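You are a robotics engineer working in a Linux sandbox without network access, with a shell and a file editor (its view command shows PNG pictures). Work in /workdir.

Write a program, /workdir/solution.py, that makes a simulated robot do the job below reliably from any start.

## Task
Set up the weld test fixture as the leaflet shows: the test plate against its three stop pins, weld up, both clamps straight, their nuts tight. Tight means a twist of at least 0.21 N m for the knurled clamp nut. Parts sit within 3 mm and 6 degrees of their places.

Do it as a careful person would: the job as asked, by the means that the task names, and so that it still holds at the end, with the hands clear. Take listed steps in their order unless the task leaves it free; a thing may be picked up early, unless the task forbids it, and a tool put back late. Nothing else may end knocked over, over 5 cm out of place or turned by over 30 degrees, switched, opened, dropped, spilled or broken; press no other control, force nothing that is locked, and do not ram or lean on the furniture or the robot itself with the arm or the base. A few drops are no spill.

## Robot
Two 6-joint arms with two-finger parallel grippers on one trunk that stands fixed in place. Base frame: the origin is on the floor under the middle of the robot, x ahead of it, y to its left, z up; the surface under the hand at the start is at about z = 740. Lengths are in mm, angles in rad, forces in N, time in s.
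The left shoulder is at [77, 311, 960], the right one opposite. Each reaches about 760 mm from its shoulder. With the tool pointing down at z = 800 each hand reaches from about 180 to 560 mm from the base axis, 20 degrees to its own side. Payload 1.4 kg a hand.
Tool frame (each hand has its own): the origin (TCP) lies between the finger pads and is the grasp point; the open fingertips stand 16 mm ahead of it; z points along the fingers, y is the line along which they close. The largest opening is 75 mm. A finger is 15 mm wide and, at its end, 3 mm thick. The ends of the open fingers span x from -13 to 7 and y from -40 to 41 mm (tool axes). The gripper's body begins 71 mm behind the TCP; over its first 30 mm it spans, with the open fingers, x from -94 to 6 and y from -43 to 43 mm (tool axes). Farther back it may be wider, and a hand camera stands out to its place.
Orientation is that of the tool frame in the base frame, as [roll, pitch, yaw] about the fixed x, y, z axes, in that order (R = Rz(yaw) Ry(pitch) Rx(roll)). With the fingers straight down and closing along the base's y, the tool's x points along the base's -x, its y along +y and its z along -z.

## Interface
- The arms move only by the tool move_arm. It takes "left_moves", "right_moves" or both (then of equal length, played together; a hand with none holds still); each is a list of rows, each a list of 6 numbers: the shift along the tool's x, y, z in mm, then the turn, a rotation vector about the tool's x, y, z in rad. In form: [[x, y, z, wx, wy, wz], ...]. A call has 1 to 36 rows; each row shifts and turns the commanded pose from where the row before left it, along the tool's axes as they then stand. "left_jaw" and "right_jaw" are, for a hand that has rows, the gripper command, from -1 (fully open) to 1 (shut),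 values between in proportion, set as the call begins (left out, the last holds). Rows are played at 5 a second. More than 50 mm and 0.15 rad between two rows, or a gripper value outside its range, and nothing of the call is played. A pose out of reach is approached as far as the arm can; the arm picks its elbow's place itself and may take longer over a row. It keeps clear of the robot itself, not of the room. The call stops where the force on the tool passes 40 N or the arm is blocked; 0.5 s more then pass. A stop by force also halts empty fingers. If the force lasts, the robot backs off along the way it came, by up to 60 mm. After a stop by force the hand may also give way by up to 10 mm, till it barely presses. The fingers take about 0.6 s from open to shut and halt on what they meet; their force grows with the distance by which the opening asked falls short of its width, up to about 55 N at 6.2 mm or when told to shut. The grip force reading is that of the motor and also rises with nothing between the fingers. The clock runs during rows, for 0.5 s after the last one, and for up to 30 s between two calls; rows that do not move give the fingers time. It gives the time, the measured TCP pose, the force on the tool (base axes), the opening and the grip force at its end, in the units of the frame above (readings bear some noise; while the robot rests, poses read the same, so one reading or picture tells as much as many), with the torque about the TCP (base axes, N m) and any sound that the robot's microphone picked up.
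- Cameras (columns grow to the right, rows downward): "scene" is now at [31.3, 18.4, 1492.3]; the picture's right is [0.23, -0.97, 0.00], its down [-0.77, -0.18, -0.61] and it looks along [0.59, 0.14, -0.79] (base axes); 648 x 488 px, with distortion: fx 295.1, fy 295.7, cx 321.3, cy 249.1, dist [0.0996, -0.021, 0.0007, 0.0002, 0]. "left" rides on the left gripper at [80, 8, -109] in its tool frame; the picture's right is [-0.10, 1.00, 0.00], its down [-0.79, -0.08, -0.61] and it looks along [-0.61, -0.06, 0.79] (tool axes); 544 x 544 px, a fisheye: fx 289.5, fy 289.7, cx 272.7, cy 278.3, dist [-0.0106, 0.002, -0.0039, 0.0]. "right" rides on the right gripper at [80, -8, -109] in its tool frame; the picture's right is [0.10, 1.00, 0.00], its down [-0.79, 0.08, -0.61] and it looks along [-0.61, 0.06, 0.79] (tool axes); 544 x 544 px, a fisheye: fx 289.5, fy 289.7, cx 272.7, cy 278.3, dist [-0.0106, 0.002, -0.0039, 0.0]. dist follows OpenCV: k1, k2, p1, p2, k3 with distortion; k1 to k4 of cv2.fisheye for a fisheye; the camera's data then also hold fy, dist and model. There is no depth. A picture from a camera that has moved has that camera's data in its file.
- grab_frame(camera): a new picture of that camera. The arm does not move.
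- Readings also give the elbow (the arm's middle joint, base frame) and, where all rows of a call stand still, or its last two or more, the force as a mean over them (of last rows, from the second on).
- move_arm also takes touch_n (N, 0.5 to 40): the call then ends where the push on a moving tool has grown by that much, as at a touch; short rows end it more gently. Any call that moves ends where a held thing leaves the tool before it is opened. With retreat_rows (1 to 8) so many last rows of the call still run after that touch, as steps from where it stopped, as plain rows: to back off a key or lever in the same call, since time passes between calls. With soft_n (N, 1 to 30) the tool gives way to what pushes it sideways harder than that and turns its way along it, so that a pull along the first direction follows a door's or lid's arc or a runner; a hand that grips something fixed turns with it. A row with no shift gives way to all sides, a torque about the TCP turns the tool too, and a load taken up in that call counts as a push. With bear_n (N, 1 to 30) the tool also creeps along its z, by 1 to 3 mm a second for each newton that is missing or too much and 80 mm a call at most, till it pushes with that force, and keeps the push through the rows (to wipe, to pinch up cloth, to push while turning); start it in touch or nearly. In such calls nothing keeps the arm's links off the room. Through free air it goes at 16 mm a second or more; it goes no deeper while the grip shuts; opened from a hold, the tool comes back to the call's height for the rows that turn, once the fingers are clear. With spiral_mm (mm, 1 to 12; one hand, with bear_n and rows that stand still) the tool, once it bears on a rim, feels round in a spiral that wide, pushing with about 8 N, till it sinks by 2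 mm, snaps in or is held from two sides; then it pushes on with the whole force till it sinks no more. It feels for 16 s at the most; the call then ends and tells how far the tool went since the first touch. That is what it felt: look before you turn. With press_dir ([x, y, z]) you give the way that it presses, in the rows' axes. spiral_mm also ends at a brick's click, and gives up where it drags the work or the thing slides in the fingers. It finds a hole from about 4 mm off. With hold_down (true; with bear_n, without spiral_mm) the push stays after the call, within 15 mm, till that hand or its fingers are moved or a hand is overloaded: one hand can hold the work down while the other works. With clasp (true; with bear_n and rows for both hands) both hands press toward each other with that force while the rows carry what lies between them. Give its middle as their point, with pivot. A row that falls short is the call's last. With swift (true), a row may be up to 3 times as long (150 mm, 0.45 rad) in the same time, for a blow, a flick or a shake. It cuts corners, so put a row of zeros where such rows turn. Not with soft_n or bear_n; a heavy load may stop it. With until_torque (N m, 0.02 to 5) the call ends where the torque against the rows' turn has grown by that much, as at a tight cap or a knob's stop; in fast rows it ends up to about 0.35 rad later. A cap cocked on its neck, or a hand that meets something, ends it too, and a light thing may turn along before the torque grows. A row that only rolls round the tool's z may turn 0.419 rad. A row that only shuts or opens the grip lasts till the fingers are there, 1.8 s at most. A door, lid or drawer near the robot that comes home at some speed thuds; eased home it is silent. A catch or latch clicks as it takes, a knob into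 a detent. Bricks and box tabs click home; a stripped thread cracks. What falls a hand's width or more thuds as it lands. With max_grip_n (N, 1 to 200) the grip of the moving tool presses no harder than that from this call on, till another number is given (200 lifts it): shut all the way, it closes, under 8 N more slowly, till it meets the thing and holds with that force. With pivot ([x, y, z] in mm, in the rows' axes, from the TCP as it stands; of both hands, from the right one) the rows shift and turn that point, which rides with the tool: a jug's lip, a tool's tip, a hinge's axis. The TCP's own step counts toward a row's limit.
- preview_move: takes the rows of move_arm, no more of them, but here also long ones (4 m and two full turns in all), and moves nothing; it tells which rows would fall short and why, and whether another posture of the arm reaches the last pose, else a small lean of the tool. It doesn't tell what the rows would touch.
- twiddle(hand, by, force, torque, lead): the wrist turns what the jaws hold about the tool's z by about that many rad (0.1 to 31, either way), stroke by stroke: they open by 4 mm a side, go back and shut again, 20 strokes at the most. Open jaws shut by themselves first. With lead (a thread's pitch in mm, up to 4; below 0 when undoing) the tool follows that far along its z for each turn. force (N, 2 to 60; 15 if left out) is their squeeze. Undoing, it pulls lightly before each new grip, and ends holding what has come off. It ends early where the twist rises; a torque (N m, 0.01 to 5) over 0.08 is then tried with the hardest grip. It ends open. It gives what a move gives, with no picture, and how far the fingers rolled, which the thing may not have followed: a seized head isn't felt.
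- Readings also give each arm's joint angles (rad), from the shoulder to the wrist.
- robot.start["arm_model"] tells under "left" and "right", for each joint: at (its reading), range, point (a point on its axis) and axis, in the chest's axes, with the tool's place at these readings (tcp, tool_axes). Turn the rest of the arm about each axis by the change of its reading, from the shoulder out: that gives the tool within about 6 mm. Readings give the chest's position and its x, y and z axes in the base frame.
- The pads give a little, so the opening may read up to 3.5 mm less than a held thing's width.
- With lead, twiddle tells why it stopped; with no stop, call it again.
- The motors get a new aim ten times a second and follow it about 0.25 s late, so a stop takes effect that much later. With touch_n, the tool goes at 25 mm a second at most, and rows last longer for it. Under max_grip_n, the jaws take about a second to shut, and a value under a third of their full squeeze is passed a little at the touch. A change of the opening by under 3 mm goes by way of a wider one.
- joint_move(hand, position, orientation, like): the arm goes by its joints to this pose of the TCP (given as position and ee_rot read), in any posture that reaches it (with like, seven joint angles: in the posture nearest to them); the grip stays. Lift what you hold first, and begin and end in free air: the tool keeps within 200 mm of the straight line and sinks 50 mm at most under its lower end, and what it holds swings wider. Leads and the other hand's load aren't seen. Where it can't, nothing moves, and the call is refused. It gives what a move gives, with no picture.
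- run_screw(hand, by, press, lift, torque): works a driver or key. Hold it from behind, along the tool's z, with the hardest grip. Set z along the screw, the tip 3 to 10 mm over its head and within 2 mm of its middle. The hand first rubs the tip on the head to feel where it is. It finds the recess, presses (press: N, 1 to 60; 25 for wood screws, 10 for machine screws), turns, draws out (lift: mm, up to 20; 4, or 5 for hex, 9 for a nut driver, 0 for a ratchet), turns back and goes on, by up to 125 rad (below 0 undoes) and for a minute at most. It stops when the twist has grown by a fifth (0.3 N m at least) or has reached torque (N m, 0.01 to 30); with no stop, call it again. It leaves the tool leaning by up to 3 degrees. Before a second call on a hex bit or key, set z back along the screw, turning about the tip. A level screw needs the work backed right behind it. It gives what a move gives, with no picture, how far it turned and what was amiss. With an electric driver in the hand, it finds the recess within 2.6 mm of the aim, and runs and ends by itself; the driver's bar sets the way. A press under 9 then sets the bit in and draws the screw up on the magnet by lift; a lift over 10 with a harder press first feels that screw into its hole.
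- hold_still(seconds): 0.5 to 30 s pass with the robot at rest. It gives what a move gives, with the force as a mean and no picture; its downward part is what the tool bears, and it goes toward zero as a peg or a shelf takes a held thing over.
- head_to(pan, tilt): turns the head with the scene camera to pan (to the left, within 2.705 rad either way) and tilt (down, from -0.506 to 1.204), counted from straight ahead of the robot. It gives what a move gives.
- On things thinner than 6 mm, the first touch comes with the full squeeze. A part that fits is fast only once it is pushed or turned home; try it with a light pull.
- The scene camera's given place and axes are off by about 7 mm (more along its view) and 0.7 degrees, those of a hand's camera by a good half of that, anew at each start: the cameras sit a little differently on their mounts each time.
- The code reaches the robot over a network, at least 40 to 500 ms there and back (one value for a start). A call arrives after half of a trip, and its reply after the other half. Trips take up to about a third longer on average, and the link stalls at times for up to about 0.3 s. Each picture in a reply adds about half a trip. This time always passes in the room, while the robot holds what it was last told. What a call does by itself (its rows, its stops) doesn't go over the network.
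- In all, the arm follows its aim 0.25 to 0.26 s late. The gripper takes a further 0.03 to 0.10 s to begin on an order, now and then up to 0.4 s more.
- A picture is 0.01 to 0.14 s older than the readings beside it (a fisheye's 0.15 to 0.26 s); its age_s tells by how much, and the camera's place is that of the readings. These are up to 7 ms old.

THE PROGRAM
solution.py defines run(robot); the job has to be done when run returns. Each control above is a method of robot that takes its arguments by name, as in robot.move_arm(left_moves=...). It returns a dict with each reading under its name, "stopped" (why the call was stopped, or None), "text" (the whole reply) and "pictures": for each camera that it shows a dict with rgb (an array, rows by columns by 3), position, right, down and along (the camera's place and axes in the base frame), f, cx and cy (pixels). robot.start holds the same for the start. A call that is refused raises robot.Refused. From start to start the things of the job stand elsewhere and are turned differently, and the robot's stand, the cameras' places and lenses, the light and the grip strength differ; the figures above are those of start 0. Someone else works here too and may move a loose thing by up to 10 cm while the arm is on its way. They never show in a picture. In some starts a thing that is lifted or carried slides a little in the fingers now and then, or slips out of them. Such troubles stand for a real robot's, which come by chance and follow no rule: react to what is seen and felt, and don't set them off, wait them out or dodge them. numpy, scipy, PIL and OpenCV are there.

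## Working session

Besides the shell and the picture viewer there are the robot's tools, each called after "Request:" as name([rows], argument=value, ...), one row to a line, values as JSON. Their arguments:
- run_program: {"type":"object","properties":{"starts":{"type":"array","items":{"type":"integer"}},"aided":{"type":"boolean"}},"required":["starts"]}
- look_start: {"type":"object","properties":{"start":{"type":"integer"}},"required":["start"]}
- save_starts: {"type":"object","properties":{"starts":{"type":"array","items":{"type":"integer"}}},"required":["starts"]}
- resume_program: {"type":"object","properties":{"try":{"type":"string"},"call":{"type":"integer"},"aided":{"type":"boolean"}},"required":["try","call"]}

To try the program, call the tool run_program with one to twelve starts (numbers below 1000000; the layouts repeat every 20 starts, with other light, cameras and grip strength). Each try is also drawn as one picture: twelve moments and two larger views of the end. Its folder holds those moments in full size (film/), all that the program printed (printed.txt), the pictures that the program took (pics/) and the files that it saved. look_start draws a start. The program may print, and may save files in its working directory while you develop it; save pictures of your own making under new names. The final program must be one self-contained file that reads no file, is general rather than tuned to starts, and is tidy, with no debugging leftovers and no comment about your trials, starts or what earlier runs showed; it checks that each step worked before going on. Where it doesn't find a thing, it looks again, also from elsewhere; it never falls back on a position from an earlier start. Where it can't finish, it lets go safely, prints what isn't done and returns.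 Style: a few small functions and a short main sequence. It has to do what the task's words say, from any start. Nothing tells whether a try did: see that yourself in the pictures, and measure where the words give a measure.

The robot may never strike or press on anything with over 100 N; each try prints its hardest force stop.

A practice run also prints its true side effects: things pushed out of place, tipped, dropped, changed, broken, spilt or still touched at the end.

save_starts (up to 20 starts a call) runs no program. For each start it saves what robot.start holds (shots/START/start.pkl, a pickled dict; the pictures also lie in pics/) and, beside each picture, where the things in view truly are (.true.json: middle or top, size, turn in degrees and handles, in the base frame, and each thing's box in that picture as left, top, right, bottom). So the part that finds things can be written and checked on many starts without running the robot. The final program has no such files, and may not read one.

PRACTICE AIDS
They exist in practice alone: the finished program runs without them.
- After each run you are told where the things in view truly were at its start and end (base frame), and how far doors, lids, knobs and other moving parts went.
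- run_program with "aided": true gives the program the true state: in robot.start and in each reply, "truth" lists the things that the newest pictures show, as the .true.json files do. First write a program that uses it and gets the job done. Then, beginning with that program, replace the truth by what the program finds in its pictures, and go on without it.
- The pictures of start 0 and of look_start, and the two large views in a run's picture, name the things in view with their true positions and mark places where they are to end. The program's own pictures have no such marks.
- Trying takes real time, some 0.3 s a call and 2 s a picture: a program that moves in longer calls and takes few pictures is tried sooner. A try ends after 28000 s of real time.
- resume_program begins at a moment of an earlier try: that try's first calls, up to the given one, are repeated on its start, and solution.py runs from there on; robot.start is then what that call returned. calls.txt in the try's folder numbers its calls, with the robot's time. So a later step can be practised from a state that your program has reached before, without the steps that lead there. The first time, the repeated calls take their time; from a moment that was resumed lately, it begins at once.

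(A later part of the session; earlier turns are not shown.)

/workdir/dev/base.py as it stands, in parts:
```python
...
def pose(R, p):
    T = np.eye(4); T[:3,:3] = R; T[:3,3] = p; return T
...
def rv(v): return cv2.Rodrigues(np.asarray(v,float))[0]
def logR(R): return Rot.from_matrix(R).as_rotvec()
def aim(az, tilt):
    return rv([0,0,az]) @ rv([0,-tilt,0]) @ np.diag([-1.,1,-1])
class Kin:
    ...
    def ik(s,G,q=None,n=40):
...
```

View /workdir/tmp/b.png

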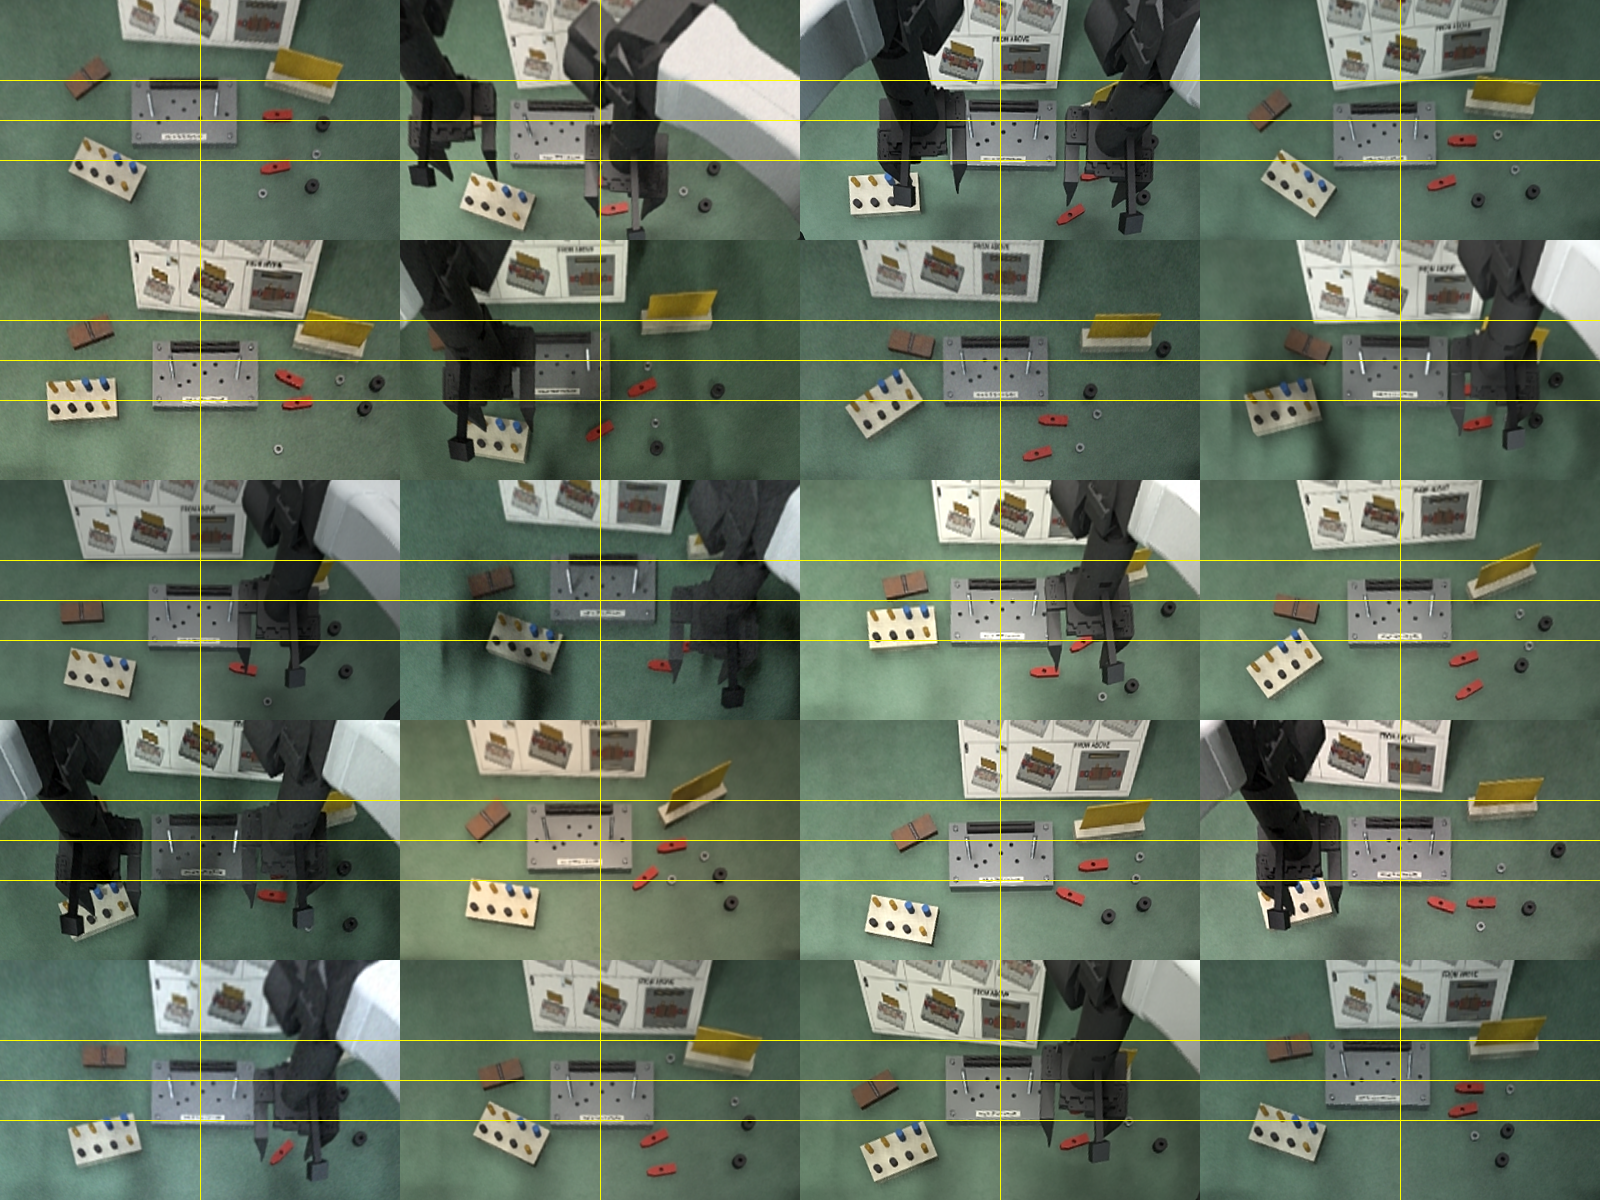

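```bash
cd /workdir; cat > tmp/t2.py <<'EOF'
import sys; sys.path.insert(0,'dev')
from base import *
import pickle
d=pickle.load(open(f'shots/0/start.pkl','rb'))
k=Kin(d['arm_model']['left'],np.array(d['chest position']))
print(np.round(k.pt,1))
for P in [(560,0,800),(620,0,800),(620,-110,800),(620,80,830),(720,295,750),(520,280,780)]:
    print(P)
    for tilt in range(-50,61,10):
        s=''
        for az in range(-180,181,10):
            G=pose(aim(np.radians(az),np.radians(tilt)),P)
            q0=np.array([np.arctan2(300-P[1],P[0]-60),0.8,0.8,1.0,1.57,0]); q0[5]=np.clip((np.radians(az)+q0[0]+np.pi)%(2*np.pi)-np.pi,-2,2)
            q,e=k.ik(G,q0)
            s+= ('#' if q[2]>0.45 and np.all(np.minimum(q-k.rng[:,0],k.rng[:,1]-q)>0.08) else '+') if e<1 else ('|' if az==0 else '.')
        print(f'{tilt:4d}',s)
EOF
python3 tmp/t2.py
```

```text
[[  60.   299.8  919.1]
 [  76.8  310.7  960. ]
 [  91.7  320.4 1223.4]
 [ 302.9  458.  1232.2]
 [ 336.3  479.9 1158.4]
 [ 303.3  458.6 1122.9]]
(560, 0, 800)
 -50 ...#..............|........+.........
 -40 ...#..............|........#.........
 -30 ...#..............|........#.........
 -20 ...+..............|........#.........
 -10 ..................|..................
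   0 ..................|..................
  10 ..................|..................
  20 ..................|..................
  30 ..........+#########+................
  40 .........#############...............
  50 .........#############...............
  60 ........##############...............
(620, 0, 800)
 -50 ..................|..................
 -40 ..................|..................
 -30 ..................|..................
 -20 ..................|..................
 -10 ..................|..................
   0 ..................|..................
  10 ..................|..................
  20 ..................|..................
  30 ..................|..................
  40 ............+######..................
  50 ...........#########+................
  60 ..........###########................
(620, -110, 800)
 -50 ..................|..................
 -40 ..................|..................
 -30 ..................|..................
 -20 ..................|..................
 -10 ..................|..................
   0 ..................|..................
  10 ..................|..................
  20 ..................|..................
  30 ..................|..................
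  40 ..................|..................
  50 ..................|..................
  60 ...........+######|..................
(620, 80, 830)
 -50 ....#.............|.........+........
 -40 ....+.............|.........+........
 -30 ..................|.........+........
 -20 ..................|..................
 -10 ..................|..................
   0 ..................|..................
  10 ..................|..................
  20 ..................|..................
  30 ..............+###+..................
  40 ...........##########+...............
  50 ..........############...............
  60 ..........#############..............
(720, 295, 750)
 -50 ..................|..................
 -40 ..................|..................
 -30 ..................|..................
 -20 ..................|..................
 -10 ..................|..................
   0 ..................|..................
  10 ..................|..................
  20 ..................|..................
  30 ..................|..................
  40 ..................|..................
  50 ...............#######...............
  60 ..............#########..............
(520, 280, 780)
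 -50 .....+####........|........####......
 -40 .....+####........|.......#####......
 -30 .....+#####.......|......+#####......
 -20 .....+######......|.....+######......
 -10 ......########+...|...########+......
   0 ......########################+......
  10 ......+#######################.......
  20 .......######################+.......
  30 .......+#####################........
  40 ........####################+........
  50 .........###################.........
  60 .........+#################..........
```

```bash
cd /workdir; cat > dev/arm0.py <<'EOF'
import pickle, time
class Arm:
    def __init__(s,robot,side):
        s.r=robot; s.side=side; st=robot.start
        s.kin=Kin(st['arm_model'][side],np.array(st['chest position'])); s.take(st); s.cmd=s.T.copy()
    def take(s,o):
        n=s.side; s.o=o
        s.T=pose(Rot.from_euler('xyz',o[n+'_ee_rot']).as_matrix(),o[n+'_position'])
        s.q=np.array(o[n+'_joint angles'])[s.kin.idx]; s.F=np.array(o[n+'_ft_force']); s.w=o[n+'_grip_width']
    def rows(s,A,G,step=40,ang=0.13,n=None):
        w=logR(A[:3,:3].T@G[:3,:3]); d=G[:3,3]-A[:3,3]
        n=n or int(max(np.linalg.norm(d)/step,np.linalg.norm(w)/ang))+1
        return [list(map(float,np.r_[(A[:3,:3]@rv(w*i/n)).T@d/n,w/n])) for i in range(n)]
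    def go(s,G,jaw=None,still=1,frm=None,step=40,**kw):
        A=s.cmd if frm is None else frm
        rows=s.rows(A,G,step)+[[0.]*6]*still
        kw[s.side+'_moves']=rows
        if jaw is not None: kw[s.side+'_jaw']=jaw
        t=time.time(); o=s.r.move_arm(**kw); s.take(o); s.cmd=G.copy()
        print(s.side,'t',o['time'],'goal',np.round(G[:3,3],1),'err',np.round(s.T[:3,3]-G[:3,3],1),np.round(np.degrees(logR(s.T[:3,:3]@G[:3,:3].T)),2),'q',s.q,'F',s.F,o['stopped'],list(o['pictures']),round(time.time()-t,1))
        return o
N=[0]
def snap(robot,cam,tag=''):
    t=time.time(); o=robot.grab_frame(camera=cam); p=dict(o['pictures'][cam]); 
    p['o']={k:v for k,v in o.items() if k!='pictures'}
    pickle.dump(p,open(f'p{N[0]:03d}_{cam}{tag}.pkl','wb')); print('snap',N[0],cam,round(time.time()-t,1)); N[0]+=1
    return p
def P(x,y,z,az=0,tilt=0): return pose(aim(np.radians(az),np.radians(tilt)),[x,y,z])
EOF
cat dev/base.py dev/arm0.py > solution.py; cat >> solution.py <<'EOF'
def run(robot):
    L=Arm(robot,'left'); R=Arm(robot,'right')
    o=L.go(P(400,300,980,0,20)); print(o['text']); print(o.keys())
    L.go(L.cmd); L.go(L.cmd)
    L.go(P(660,120,1020,0,55)); snap(robot,'left')
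    L.go(P(720,150,1000,0,65)); snap(robot,'left')
    L.go(P(700,20,1000,-10,65)); snap(robot,'left')
    L.go(P(700,20,930,-10,70)); snap(robot,'left')
    L.go(P(710,130,930,0,70)); snap(robot,'left')
    L.go(P(620,40,930,0,50)); snap(robot,'left')
    L.go(P(560,80,900,-30,35)); snap(robot,'left')
    L.go(P(600,60,860,-60,50)); snap(robot,'left')
    L.go(P(560,240,880,0,25)); snap(robot,'left')
    L.go(P(500,240,830,-25,25)); snap(robot,'left')
    L.go(P(720,290,840,0,52)); snap(robot,'left')
    L.go(P(400,100,900,0,45))
    R.go(P(420,-60,950,90,50)); snap(robot,'right');snap(robot,'scene')
    R.go(P(340,-30,950,90,55)); snap(robot,'right')
    L.go(P(400,100,900,0,45),jaw=1,still=5);snap(robot,'right');snap(robot,'left')
    R.go(P(480,-180,830,0,15)); snap(robot,'right')
    R.go(P(480,-280,800,0,35)); snap(robot,'right')
    R.go(P(640,-240,860,0,45)); snap(robot,'right')
    R.go(P(600,-30,860,60,55)); snap(robot,'right')
    print(robot.preview_move(right_moves=R.rows(R.cmd,P(620,-40,830,0,0),n=1))['text'])
EOF
```

```text
(no output)
```

Request:
run_program(starts=[0], aided=true)

```text
start 0: the program ran to its end; ended at 49 s after 43 calls; force stops 0; side effects: none; picture: runs/003_start0/film.png
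truly, at the start (base frame, mm): rest button middle [488.0, 308.0, 763.0], turned -116.0 degrees; rest button middle [469.0, 270.0, 763.0], turned -116.0 degrees; rest button middle [451.0, 232.0, 763.0], turned -116.0 degrees; stop pin middle [432.0, 194.0, 767.0], turned -116.0 degrees; stop pin middle [533.0, 286.0, 767.0], turned -116.0 degrees; stop pin middle [514.0, 248.0, 767.0], turned -116.0 degrees; heel post middle [496.0, 210.0, 769.0], turned -116.0 degrees; heel post middle [477.0, 173.0, 769.0], turned -116.0 degrees; welded test plate middle [721.0, 295.0, 747.0], turned -53.0 degrees; strap clamp middle [493.0, -179.0, 746.0], turned -79.0 degrees; thick washer middle [429.0, -148.0, 744.0], turned -66.0 degrees; strap clamp middle [623.0, -184.0, 746.0], turned -88.0 degrees; thick washer middle [527.0, -283.0, 744.0], turned -57.0 degrees; spark shield middle [699.0, -240.0, 785.0], turned -106.0 degrees; knurled clamp nut middle [443.0, -269.0, 750.0], turned -21.0 degrees; knurled clamp nut middle [597.0, -296.0, 750.0], turned 3.0 degrees
truly, at the end (base frame, mm): rest button middle [488.0, 308.0, 763.0], turned -116.0 degrees; rest button middle [469.0, 270.0, 763.0], turned -116.0 degrees; rest button middle [451.0, 232.0, 763.0], turned -116.0 degrees; stop pin middle [432.0, 194.0, 767.0], turned -116.0 degrees; stop pin middle [533.0, 286.0, 767.0], turned -116.0 degrees; stop pin middle [514.0, 248.0, 767.0], turned -116.0 degrees; heel post middle [496.0, 210.0, 769.0], turned -116.0 degrees; heel post middle [477.0, 173.0, 769.0], turned -116.0 degrees; welded test plate middle [721.0, 295.0, 747.0], turned -53.0 degrees; strap clamp middle [493.0, -179.0, 746.0], turned -79.0 degrees; thick washer middle [429.0, -148.0, 744.0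], turned -66.0 degrees; strap clamp middle [623.0, -184.0, 746.0], turned -88.0 degrees; thick washer middle [527.0, -283.0, 744.0], turned -57.0 degrees; spark shield middle [699.0, -240.0, 785.0], turned -106.0 degrees; knurled clamp nut middle [443.0, -269.0, 750.0], turned -21.0 degrees; knurled clamp nut middle [597.0, -296.0, 750.0], turned 3.0 degrees
1.2
left t 15.2 goal [620.  40. 930.] err [-1.  -0.5  0.2] [-0.06 -0.02 -0.33] q [0.515 0.874 0.965 0.494 1.951 0.344] F [-5.4  3.2 -0.4] None [] 1.2
snap 5 left 1.4
left t 17.3 goal [560.  80. 900.] err [ 0.3  0.3 -1.4] [ 0.14 -0.09  0.  ] q [ 0.401  0.728  1.229  0.578  1.503 -0.101] F [ 8.3 -4.1  0.9] None [] 1.0
snap 6 left 1.6
left t 19.4 goal [600.  60. 860.] err [-0.1  0.3  0.8] [-0.01 -0.03  0.23] q [ 0.305  0.876  1.222  0.321  1.03  -0.531] F [0.6 0.5 1.7] None [] 1.0
snap 7 left 1.3
left t 22.3 goal [560. 240. 880.] err [ 0.6 -1.4  0.6] [-0.19 -0.1  -0.29] q [0.129 0.719 1.26  0.728 1.62  0.113] F [-4.4  0.3 -0.7] None [] 1.4
snap 8 left 1.2
left t 24.2 goal [500. 240. 830.] err [-0.4  0.3 -1.5] [0.39 0.41 0.41] q [ 0.115  0.569  1.721  0.44   1.445 -0.29 ] F [ 4.4 -1.9 -0.2] None [] 1.0
snap 9 left 1.1
left t 26.7 goal [720. 290. 840.] err [1.8 0.4 1.1] [-0.01 -0.2  -0.22] q [0.016 1.087 0.962 0.18  1.58  0.007] F [-14.3  -0.1   0.1] None [] 1.0
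snap 10 left 1.2
left t 29.8 goal [400. 100. 900.] err [ 0.3  0.1 -1.4] [ 0.06 -0.21 -0.37] q [0.667 0.126 2.168 0.176 2.023 0.501] F [ 2.1 -0.2 -0.1] None [] 1.3
right t 33.4 goal [420. -60. 950.] err [-1.7 -0.4 -1.1] [-0.44  0.32 -0.21] q [ 0.375  0.344  1.669  0.723  0.784 -1.018] F [-3.2 -0.7  0.1] None [] 2.1
snap 11 right 1.6
snap 12 scene 0.8
right t 35.3 goal [340. -30. 950.] err [ 0.4  0.6 -0.4] [0.18 0.05 0.29] q [ 0.515  0.084  2.056  0.391  0.771 -0.796] F [ 3.   1.9 -0.2] None [] 0.7
snap 13 right 1.4
left t 37.8 goal [400. 100. 900.] err [-0.1  0.5 -1.4] [ 0.06 -0.09 -0.08] q [0.668 0.126 2.168 0.182 2.026 0.506] F [-0.3  0.2 -1.1] None [] 1.1
snap 14 right 1.4
snap 15 left 1.2
right t 41.7 goal [ 480. -180.  830.] err [-0.8 -0.2 -0.8] [-0.09 -0.13  0.07] q [0.279 0.665 1.531 0.693 1.644 0.269] F [ 6.2  1.5 -0.5] None [] 1.9
snap 16 right 1.7
right t 43.4 goal [ 480. -280.  800.] err [-0.6 -0.9 -1.5] [-0.07  0.11 -0.49] q [ 0.056  0.461  2.121 -0.047  1.607  0.051] F [ 1.8 -0.3 -1.1] None [] 0.9
snap 17 right 1.3
right t 45.5 goal [ 640. -240.  860.] err [ 0.5 -0.8  1.8] [-0.14 -0.32  0.06] q [0.12  0.785 1.365 0.204 1.658 0.082] F [-4.8 -0.6 -1.1] None [] 0.9
snap 18 right 1.3
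right t 48.4 goal [600. -30. 860.] err [ 1.  -0.4  0.9] [ 0.01 -0.33 -0.32] q [ 0.344  0.876  1.29   0.141  1.018 -0.449] F [ 3.4  1.1 -1.6] None [] 1.4
snap 19 right 1.7
right hand would fall short: row 1 (row 1: the arm is stretched; short by 22.0 mm and 0.82 rad; no clear posture reaches the last pose from here)
```

```bash
cd /workdir; ls runs/003_start0 runs/003_start0/*/ | head -80; head -c 3500 runs/003_start0/printed.txt; head -5 runs/003_start0/calls.txt | cut -c1-300
cat > dev/mont.py <<'EOF'
import sys,pickle,glob,cv2,numpy as np
def load(run,i):
    return pickle.load(open(glob.glob(f'/workdir/runs/{run}*/**/p{int(i):03d}_*.pkl',recursive=True)[0],'rb'))
if __name__=='__main__':
    run=sys.argv[1]; cols=int(sys.argv[2]); sc=float(sys.argv[3]); ims=[]
    for a in sys.argv[4:]:
        p=load(run,a); im=p['rgb']
        if p['model']=='fisheye': im=im[::-1,::-1]
        else: im=np.pad(im[:,52:596],((28,28),(0,0),(0,0)))
        im=cv2.resize(np.ascontiguousarray(im),None,fx=sc,fy=sc,interpolation=cv2.INTER_CUBIC if sc>1 else cv2.INTER_AREA)
        cv2.putText(im,a,(5,20),0,0.7,(255,255,0),2); ims.append(im)
    while len(ims)%cols: ims.append(ims[0]*0)
    cv2.imwrite('/workdir/tmp/a.png',np.vstack([np.hstack(ims[i:i+cols]) for i in range(0,len(ims),cols)])[...,::-1])
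EOF
python3 dev/mont.py 003 2 1.6 1 2 3 4
```

```text
runs/003_start0:
calls.txt
film
film.png
p000_left.pkl
p001_left.pkl
p002_left.pkl
p003_left.pkl
p004_left.pkl
p005_left.pkl
p006_left.pkl
p007_left.pkl
p008_left.pkl
p009_left.pkl
p010_left.pkl
p011_right.pkl
p012_scene.pkl
p013_right.pkl
p014_right.pkl
p015_left.pkl
p016_right.pkl
p017_right.pkl
p018_right.pkl
p019_right.pkl
pics
printed.txt
solution.py

runs/003_start0/film/:
00_0s.png
01_7s.png
02_12s.png
03_12s.png
04_17s.png
05_22s.png
06_30s.png
07_34s.png
08_42s.png
09_42s.png
10_48s.png
11_49s.png

runs/003_start0/pics/:
000_left.json
000_left.png
000_right.json
000_right.png
000_scene.json
000_scene.png
006_left.json
006_left.png
008_left.json
008_left.png
010_left.json
010_left.png
013_left.json
013_left.png
015_left.json
015_left.png
017_left.json
017_left.png
020_left.json
020_left.png
022_left.json
022_left.png
024_left.json
024_left.png
027_left.json
027_left.png
029_left.json
029_left.png
033_right.json
033_right.png
034_scene.json
034_scene.png
036_right.json
036_right.png
038_right.json
038_right.png
039_left.json
left t 2.0 goal [400. 300. 980.] err [ 0.2 -1.2 -1.4] [-0.09  0.18 -0.12] q [0.003 0.106 1.717 0.972 1.569 0.   ] F [-2.8 -0.4 -0.5] None [] 1.1
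time: 2.0
left_position: [400.2, 298.8, 978.6]
left_ee_rot: [-3.14, 0.346, 3.14]
left_ft_force: [-2.8, -0.4, -0.5]
left_ft_torque: [-0.05, 0.01, -0.01]
left_grip_width: 74.9
left_grasp_force: 0.1
left_joint angles: [0.003, 0.106, 0.0, 1.717, 0.972, 1.569, 0.0]
left_elbow: [107.9, 300.1, 1223.0]
right_position: [261.2, -463.4, 994.5]
right_ee_rot: [-3.131, -0.002, 3.138]
right_ft_force: [-0.1, 0.2, -0.5]
right_ft_torque: [-0.02, -0.01, -0.01]
right_grip_width: 74.9
right_grasp_force: 0.0
right_joint angles: [-0.583, 0.082, 0.0, 1.682, 1.372, 1.581, -0.578]
right_elbow: [94.9, -322.9, 1223.1]
left joints allow a turn about the tool's z of: [2.094, -2.094]
chest position: [0.0, -0.2, 960.0]
chest axes: [[1.0, 0.0, 0.0], [0.0, 1.0, 0.0], [0.0, 0.0, 1.0]]
head pan, tilt: [0.234, 0.918]
dict_keys(['stopped', 'text', 'time', 'left_position', 'left_ee_rot', 'left_ft_force', 'left_ft_torque', 'left_grip_width', 'left_grasp_force', 'left_joint angles', 'left_elbow', 'right_position', 'right_ee_rot', 'right_ft_force', 'right_ft_torque', 'right_grip_width', 'right_grasp_force', 'right_joint angles', 'right_elbow', "left joints allow a turn about the tool's z of", 'chest position', 'chest axes', 'head pan, tilt', 'truth', 'pictures'])
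left t 3.1 goal [400. 300. 980.] err [ 0.2 -1.2 -1.4] [-0.09  0.12 -0.12] q [0.003 0.106 1.716 0.972 1.569 0.   ] F [-1.9  0.  -1. ] None [] 0.5
left t 4.2 goal [400. 300. 980.] err [ 0.2 -1.2 -1.4] [-0.09  0.12 -0.12] q [0.003 0.106 1.716 0.972 1.569 0.   ] F [-2.8 -0.3 -0.9] None [] 0.5
left t 6.6 goal [ 660.  120. 1020.] err [ 1.4 -1.6  0.7] [-0.41 -0.41 -0.27] q [0.353 0.841 0.733 0.63  1.852 0.209] F [-7.4  4.  -1.7] None [] 1.2
snap 0 left 1.8
left t 8.1 goal [ 720.  150. 1000.] err [-0.9  0.8  1.5] [0.14 0.31 0.2 ] q [0.276 0.927 0.78  0.321 1.822 0.119] F [-7.5  1.9 -1.2] None [] 0.8
snap 1 left 1.2
left t 10.0 goal [ 700.   20. 1000.] err [ 0.8 -0.5  9.2] [-0.73 -1.59  0.06] q [0.468 1.159 0.328 0.504 1.836 0.126] F [-6.2  2.8  1.9] None [] 0.8
snap 2 left 1.3
left t 11.7 goal [700.  20. 930.] err [-2.1  1.1 -6.1] [ 0.36  1.02 -0.23] q [ 0.469  1.021  0.97  -0.037  1.843  0.105] F [10.9 -6.2 -0.4] None [] 0.7
snap 3 left 1.5
left t 13.4 goal [710. 130. 930.] err [-0.5  0.1 -3.1] [ 0.13  0.21 -0.25] q [ 0.321  0.894  1.213 -0.166  1.869  0.112] F [ 6.6 -2.2  0.4] None [] 1.0
snap 4 left 1.2
left t 15.2 goal [620.  40. 930.] err [-1.  -0.5  0.2] [-0.06 -0.02 -0.33] q [0.515 0.874 0.965 0.494 1.951 0.344] F [-5.4  3.2 -0.4] None [] 1.2
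snap 5 left 1.4
left t 17.3 goal [560.  80. 900.] err [ 0.3  0.3 -1.4] [ 0.14 -0.09  0.  ] q [ 0.401  0.728  1.229  0.578  1.503 -0.101] F [ 8.3 -4.1  0.9] None [] 1.0
snap 6 left 1.6
left t 19.4 goal [600.  60. 860.] err [-0.1  0.3  0.8] [-0.01 -0.03  0.23] q [ 0.305  0.876  1.222  0.321  1.03  -0.531] F [0.6 0.5 1.7] None [] 1.0
snap 7 left 1.3
left t 22.3 goal [560. 240. 880.] err [ 0.6 -1.4  0.6] [-0.19 -0.1  -0.29] q [0.129 0.719 1.26  0.728 1.62  0.113] F [-4.4  0.3 -0.7] None [] 1.4
snap 8 left 1.2
left t 24.2 goal [500. 240. 830.] err [-0.4  0.3 -1.5] [0.39 0.41 0.41] q [ 0.115  0.569  1.721  0.44   1.445 -0.29 ] F [ 4.4 -1.9 -0.2] None [] 1.0
snap 9 left 1.1
left t 26.7 goal [720. 290. 840.] err [1.8 0.4 1.1] [-0.01 -0.2  -0.22] q [0.016 1.087 0.962 0.18  1.58  0.007] F [-14.3  -0.1   0.1] None [] 1.0
snap 10 left 1.2
left t 29.8 1 2.0 s move_arm
2 3.1 s move_arm
3 4.2 s move_arm
4 6.6 s move_arm
5 6.8 s grab_frame
```

View /workdir/tmp/a.png

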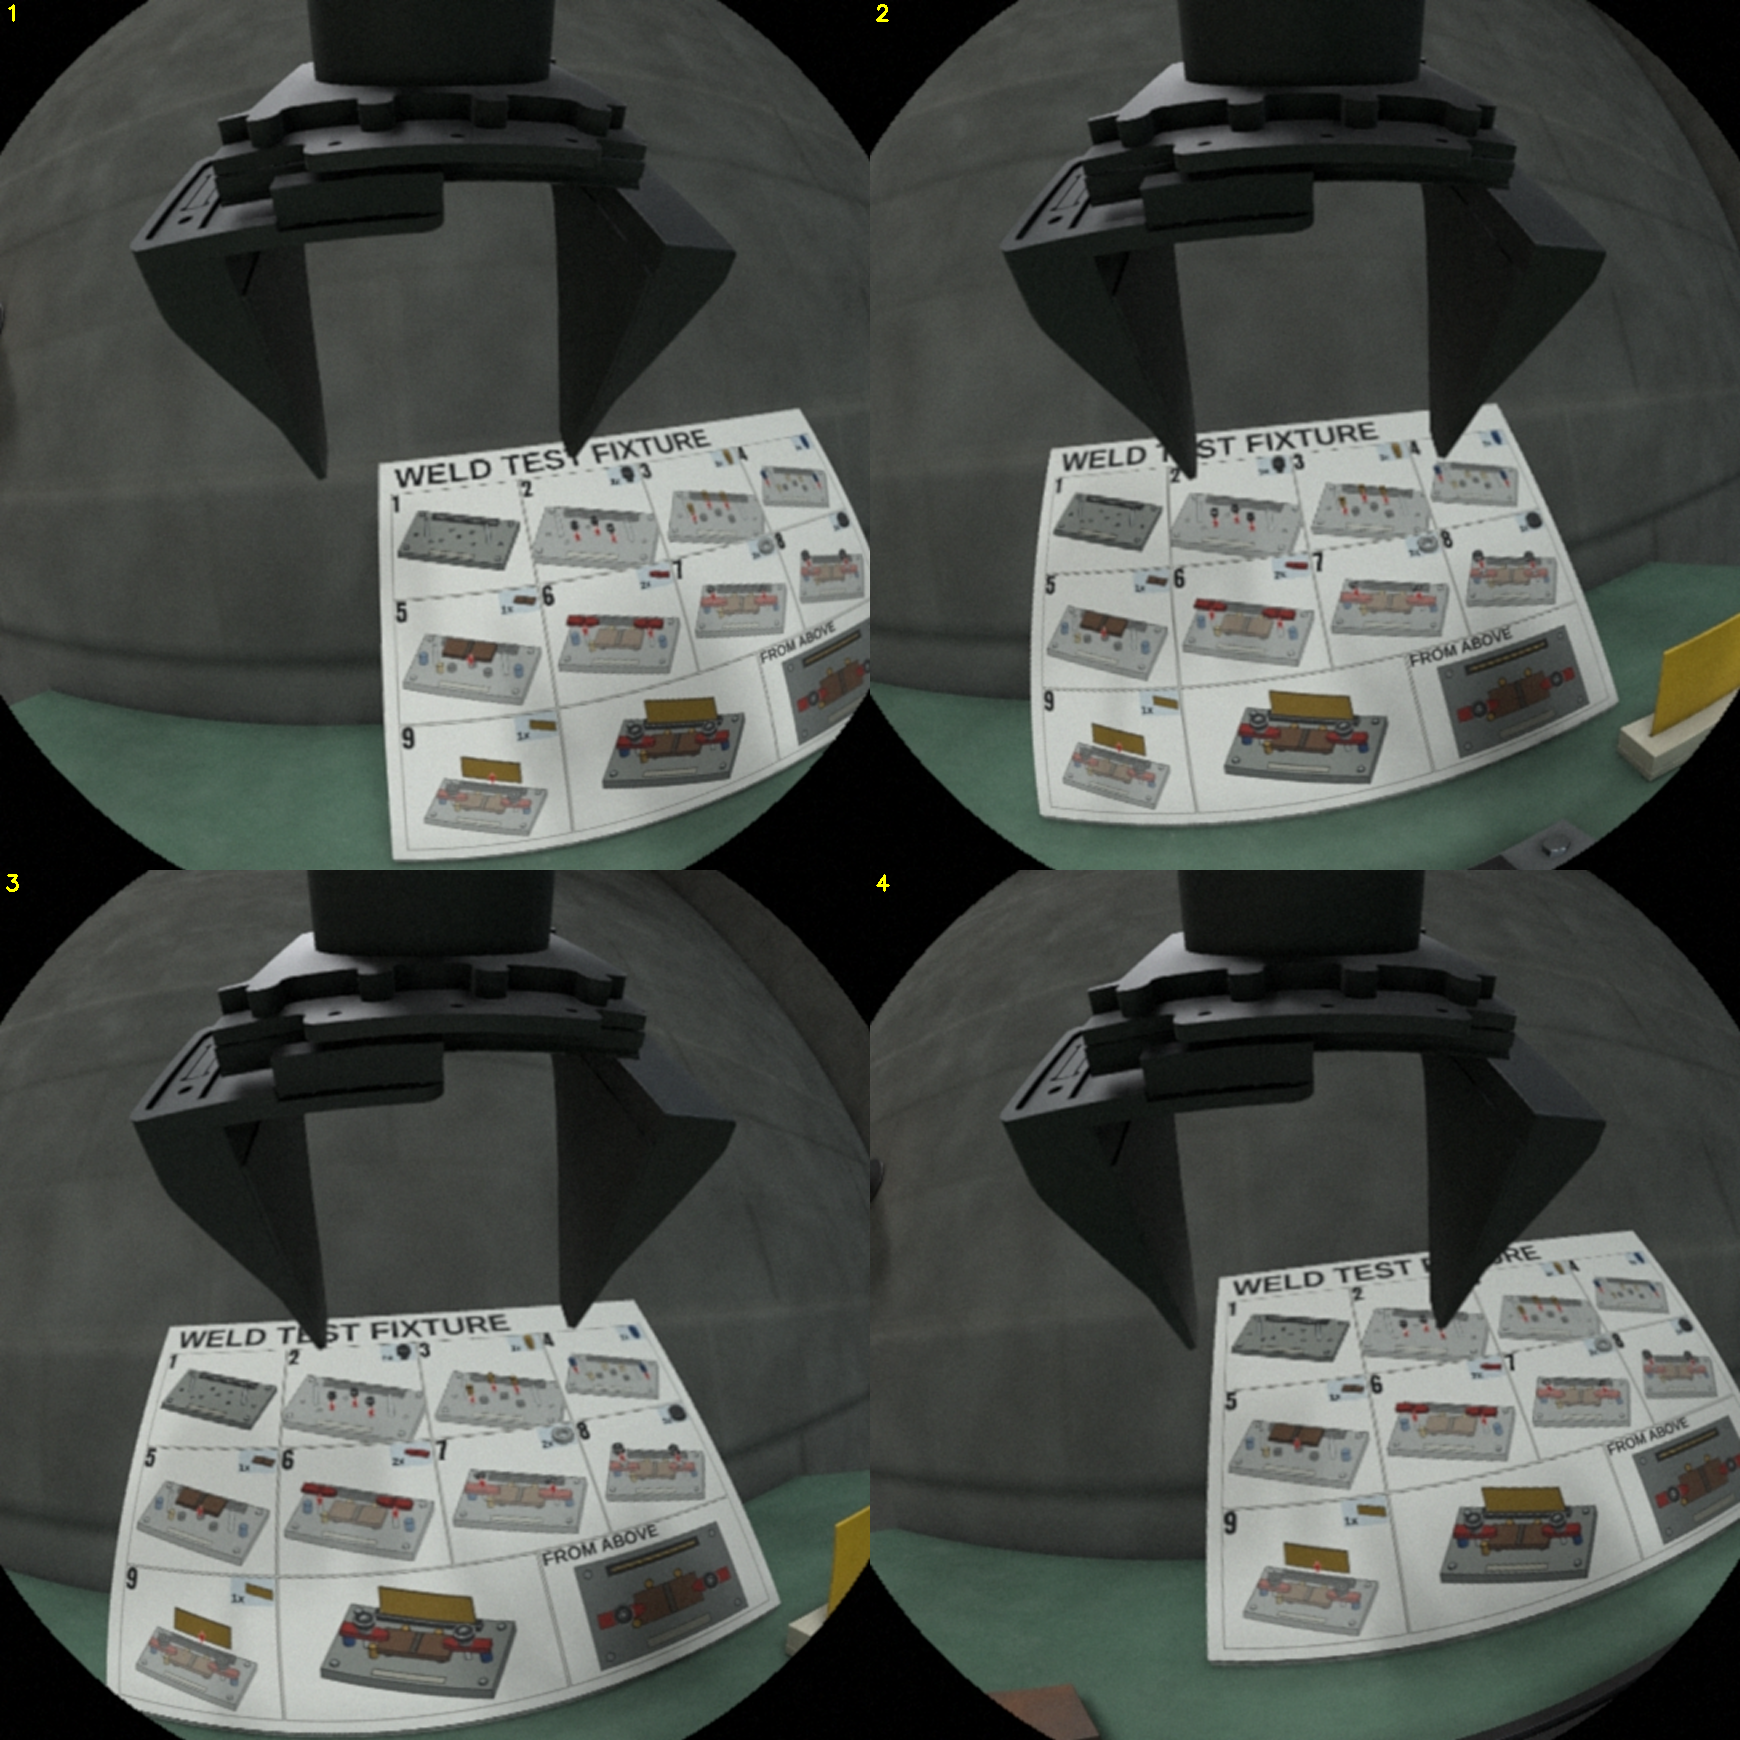

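```bash
cd /workdir; python3 dev/mont.py 003 3 1 5 6 7 9 10 11 14 15 16 17 18 19
```

```text
(no output)
```

View /workdir/tmp/a.png

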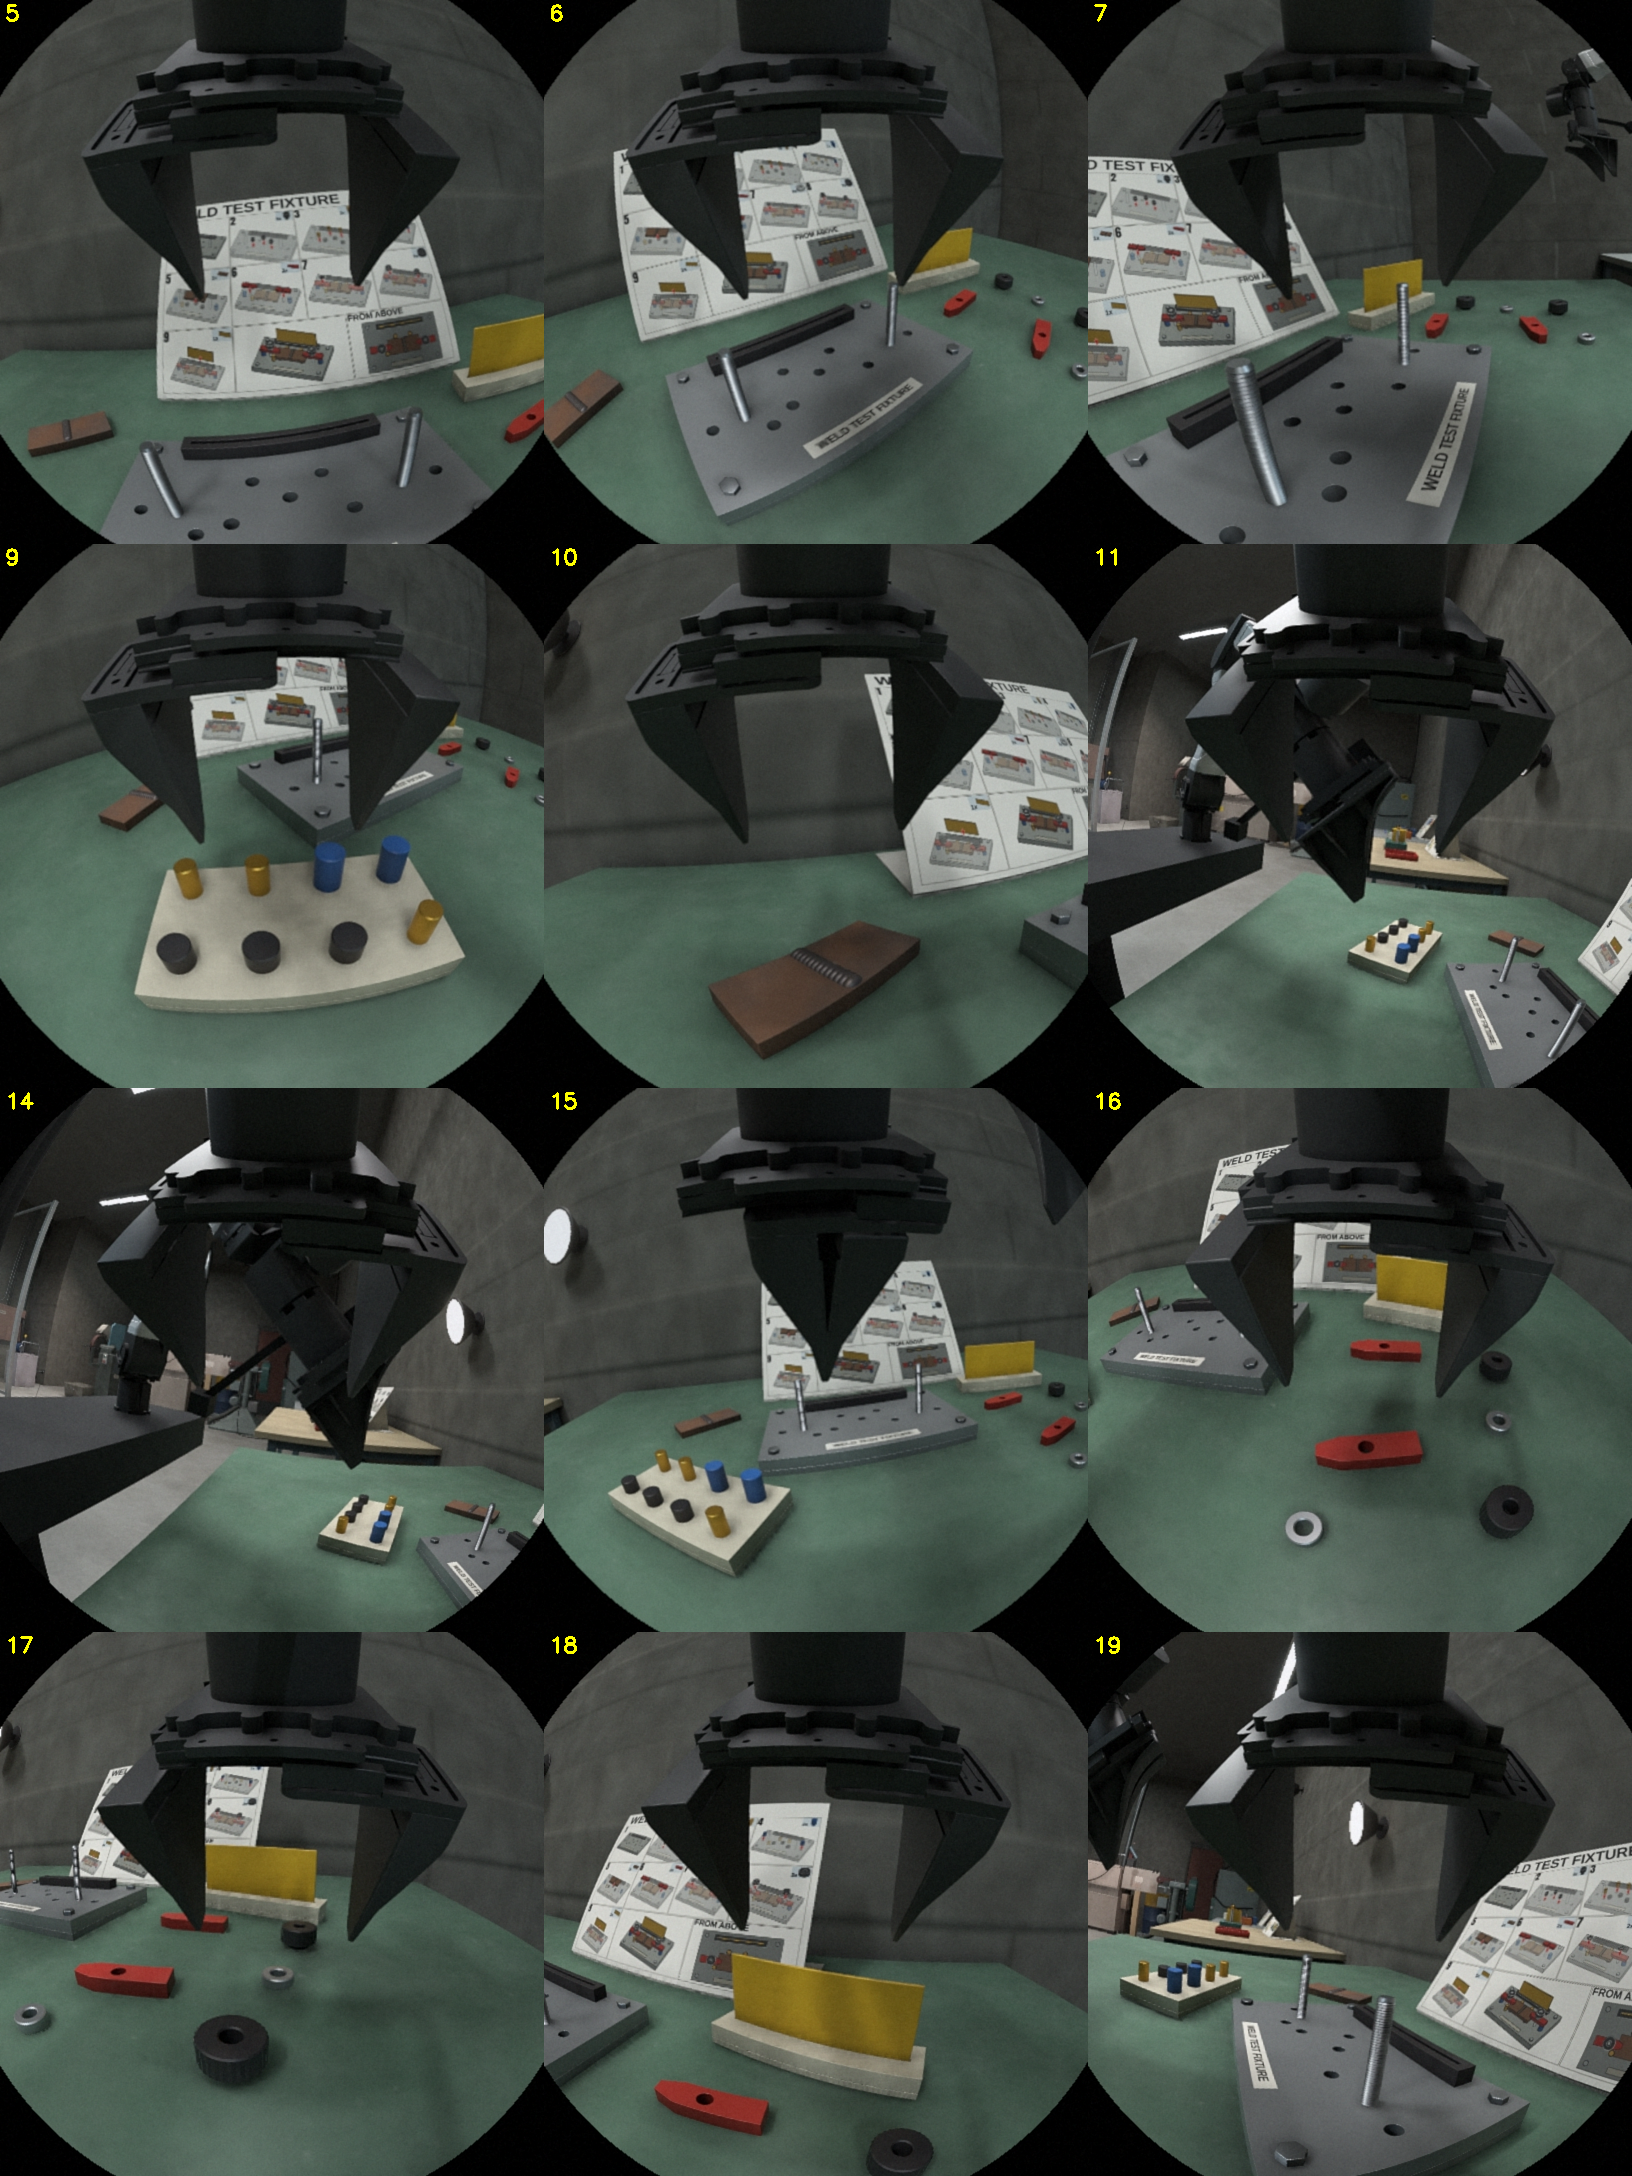

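```bash
cd /workdir; sed -i 's/^        print(s.side.*/        print(s.side[0],o["time"],np.round(G[:3,3],1),"err",np.round(s.T[:3,3]-G[:3,3],1),np.round(np.degrees(logR(s.T[:3,:3]@G[:3,:3].T)),1),"F",s.F,"w",s.w,o["stopped"] or "")/; s/; print(.snap.,N\[0\],cam,round(time.time()-t,1))//' dev/arm0.py
cat dev/base.py dev/arm0.py > solution.py; cat >> solution.py <<'EOF'
def run(robot):
    L=Arm(robot,'left'); R=Arm(robot,'right')
    L.go(P(260,460,990)); R.go(P(260,-460,990)); robot.head_to(pan=0,tilt=0.95); snap(robot,'scene')
    rng=np.random.default_rng(1)
    for A,sg in ((L,1),(R,-1)):
        A.go(P(500,150*sg,930,0,30))
        n=0
        while n<26:
            az=rng.uniform(-85,25); tilt=rng.uniform(5,55); z=rng.uniform(865,930)
            if tilt>42: z=max(z,880)
            G=P(rng.uniform(480,620),sg*rng.uniform(-40,160),z,az*sg,tilt)
            if n%3==2: G=G@pose(rv([0,0,rng.uniform(-.5,.5)]),[0,0,-15])
            q,e=A.kin.ik(G,A.q)
            if e>1 or q[2]<0.6: continue
            A.go(G,still=2); snap(robot,A.side); n+=1
        for j in (-0.5,0,0.5,1,-1):
            A.go(P(400,350*sg,880,0,0),jaw=j,still=5); snap(robot,A.side)
        A.go(P(260,460*sg,990))
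    G=P(330,-40,1150,-60,90)@pose(rv([0,0,np.pi/2]),[0,0,0])
    L.go(G); robot.head_to(pan=0.2,tilt=1.0); snap(robot,'scene')
    G=P(330,-40,1150,-60,90)@pose(rv([0,0,-np.pi/2]),[0,0,0])
    L.go(P(330,-40,1150,-60,90));snap(robot,'scene'); L.go(G); snap(robot,'scene')
    L.go(P(330,-60,1150,-90,70)@pose(rv([0,0,-.7]),[0,0,0])); snap(robot,'scene')
    L.go(P(330,-60,1150,-90,70)@pose(rv([0,0,.7]),[0,0,0])); snap(robot,'scene')
EOF
```

```text
(no output)
```

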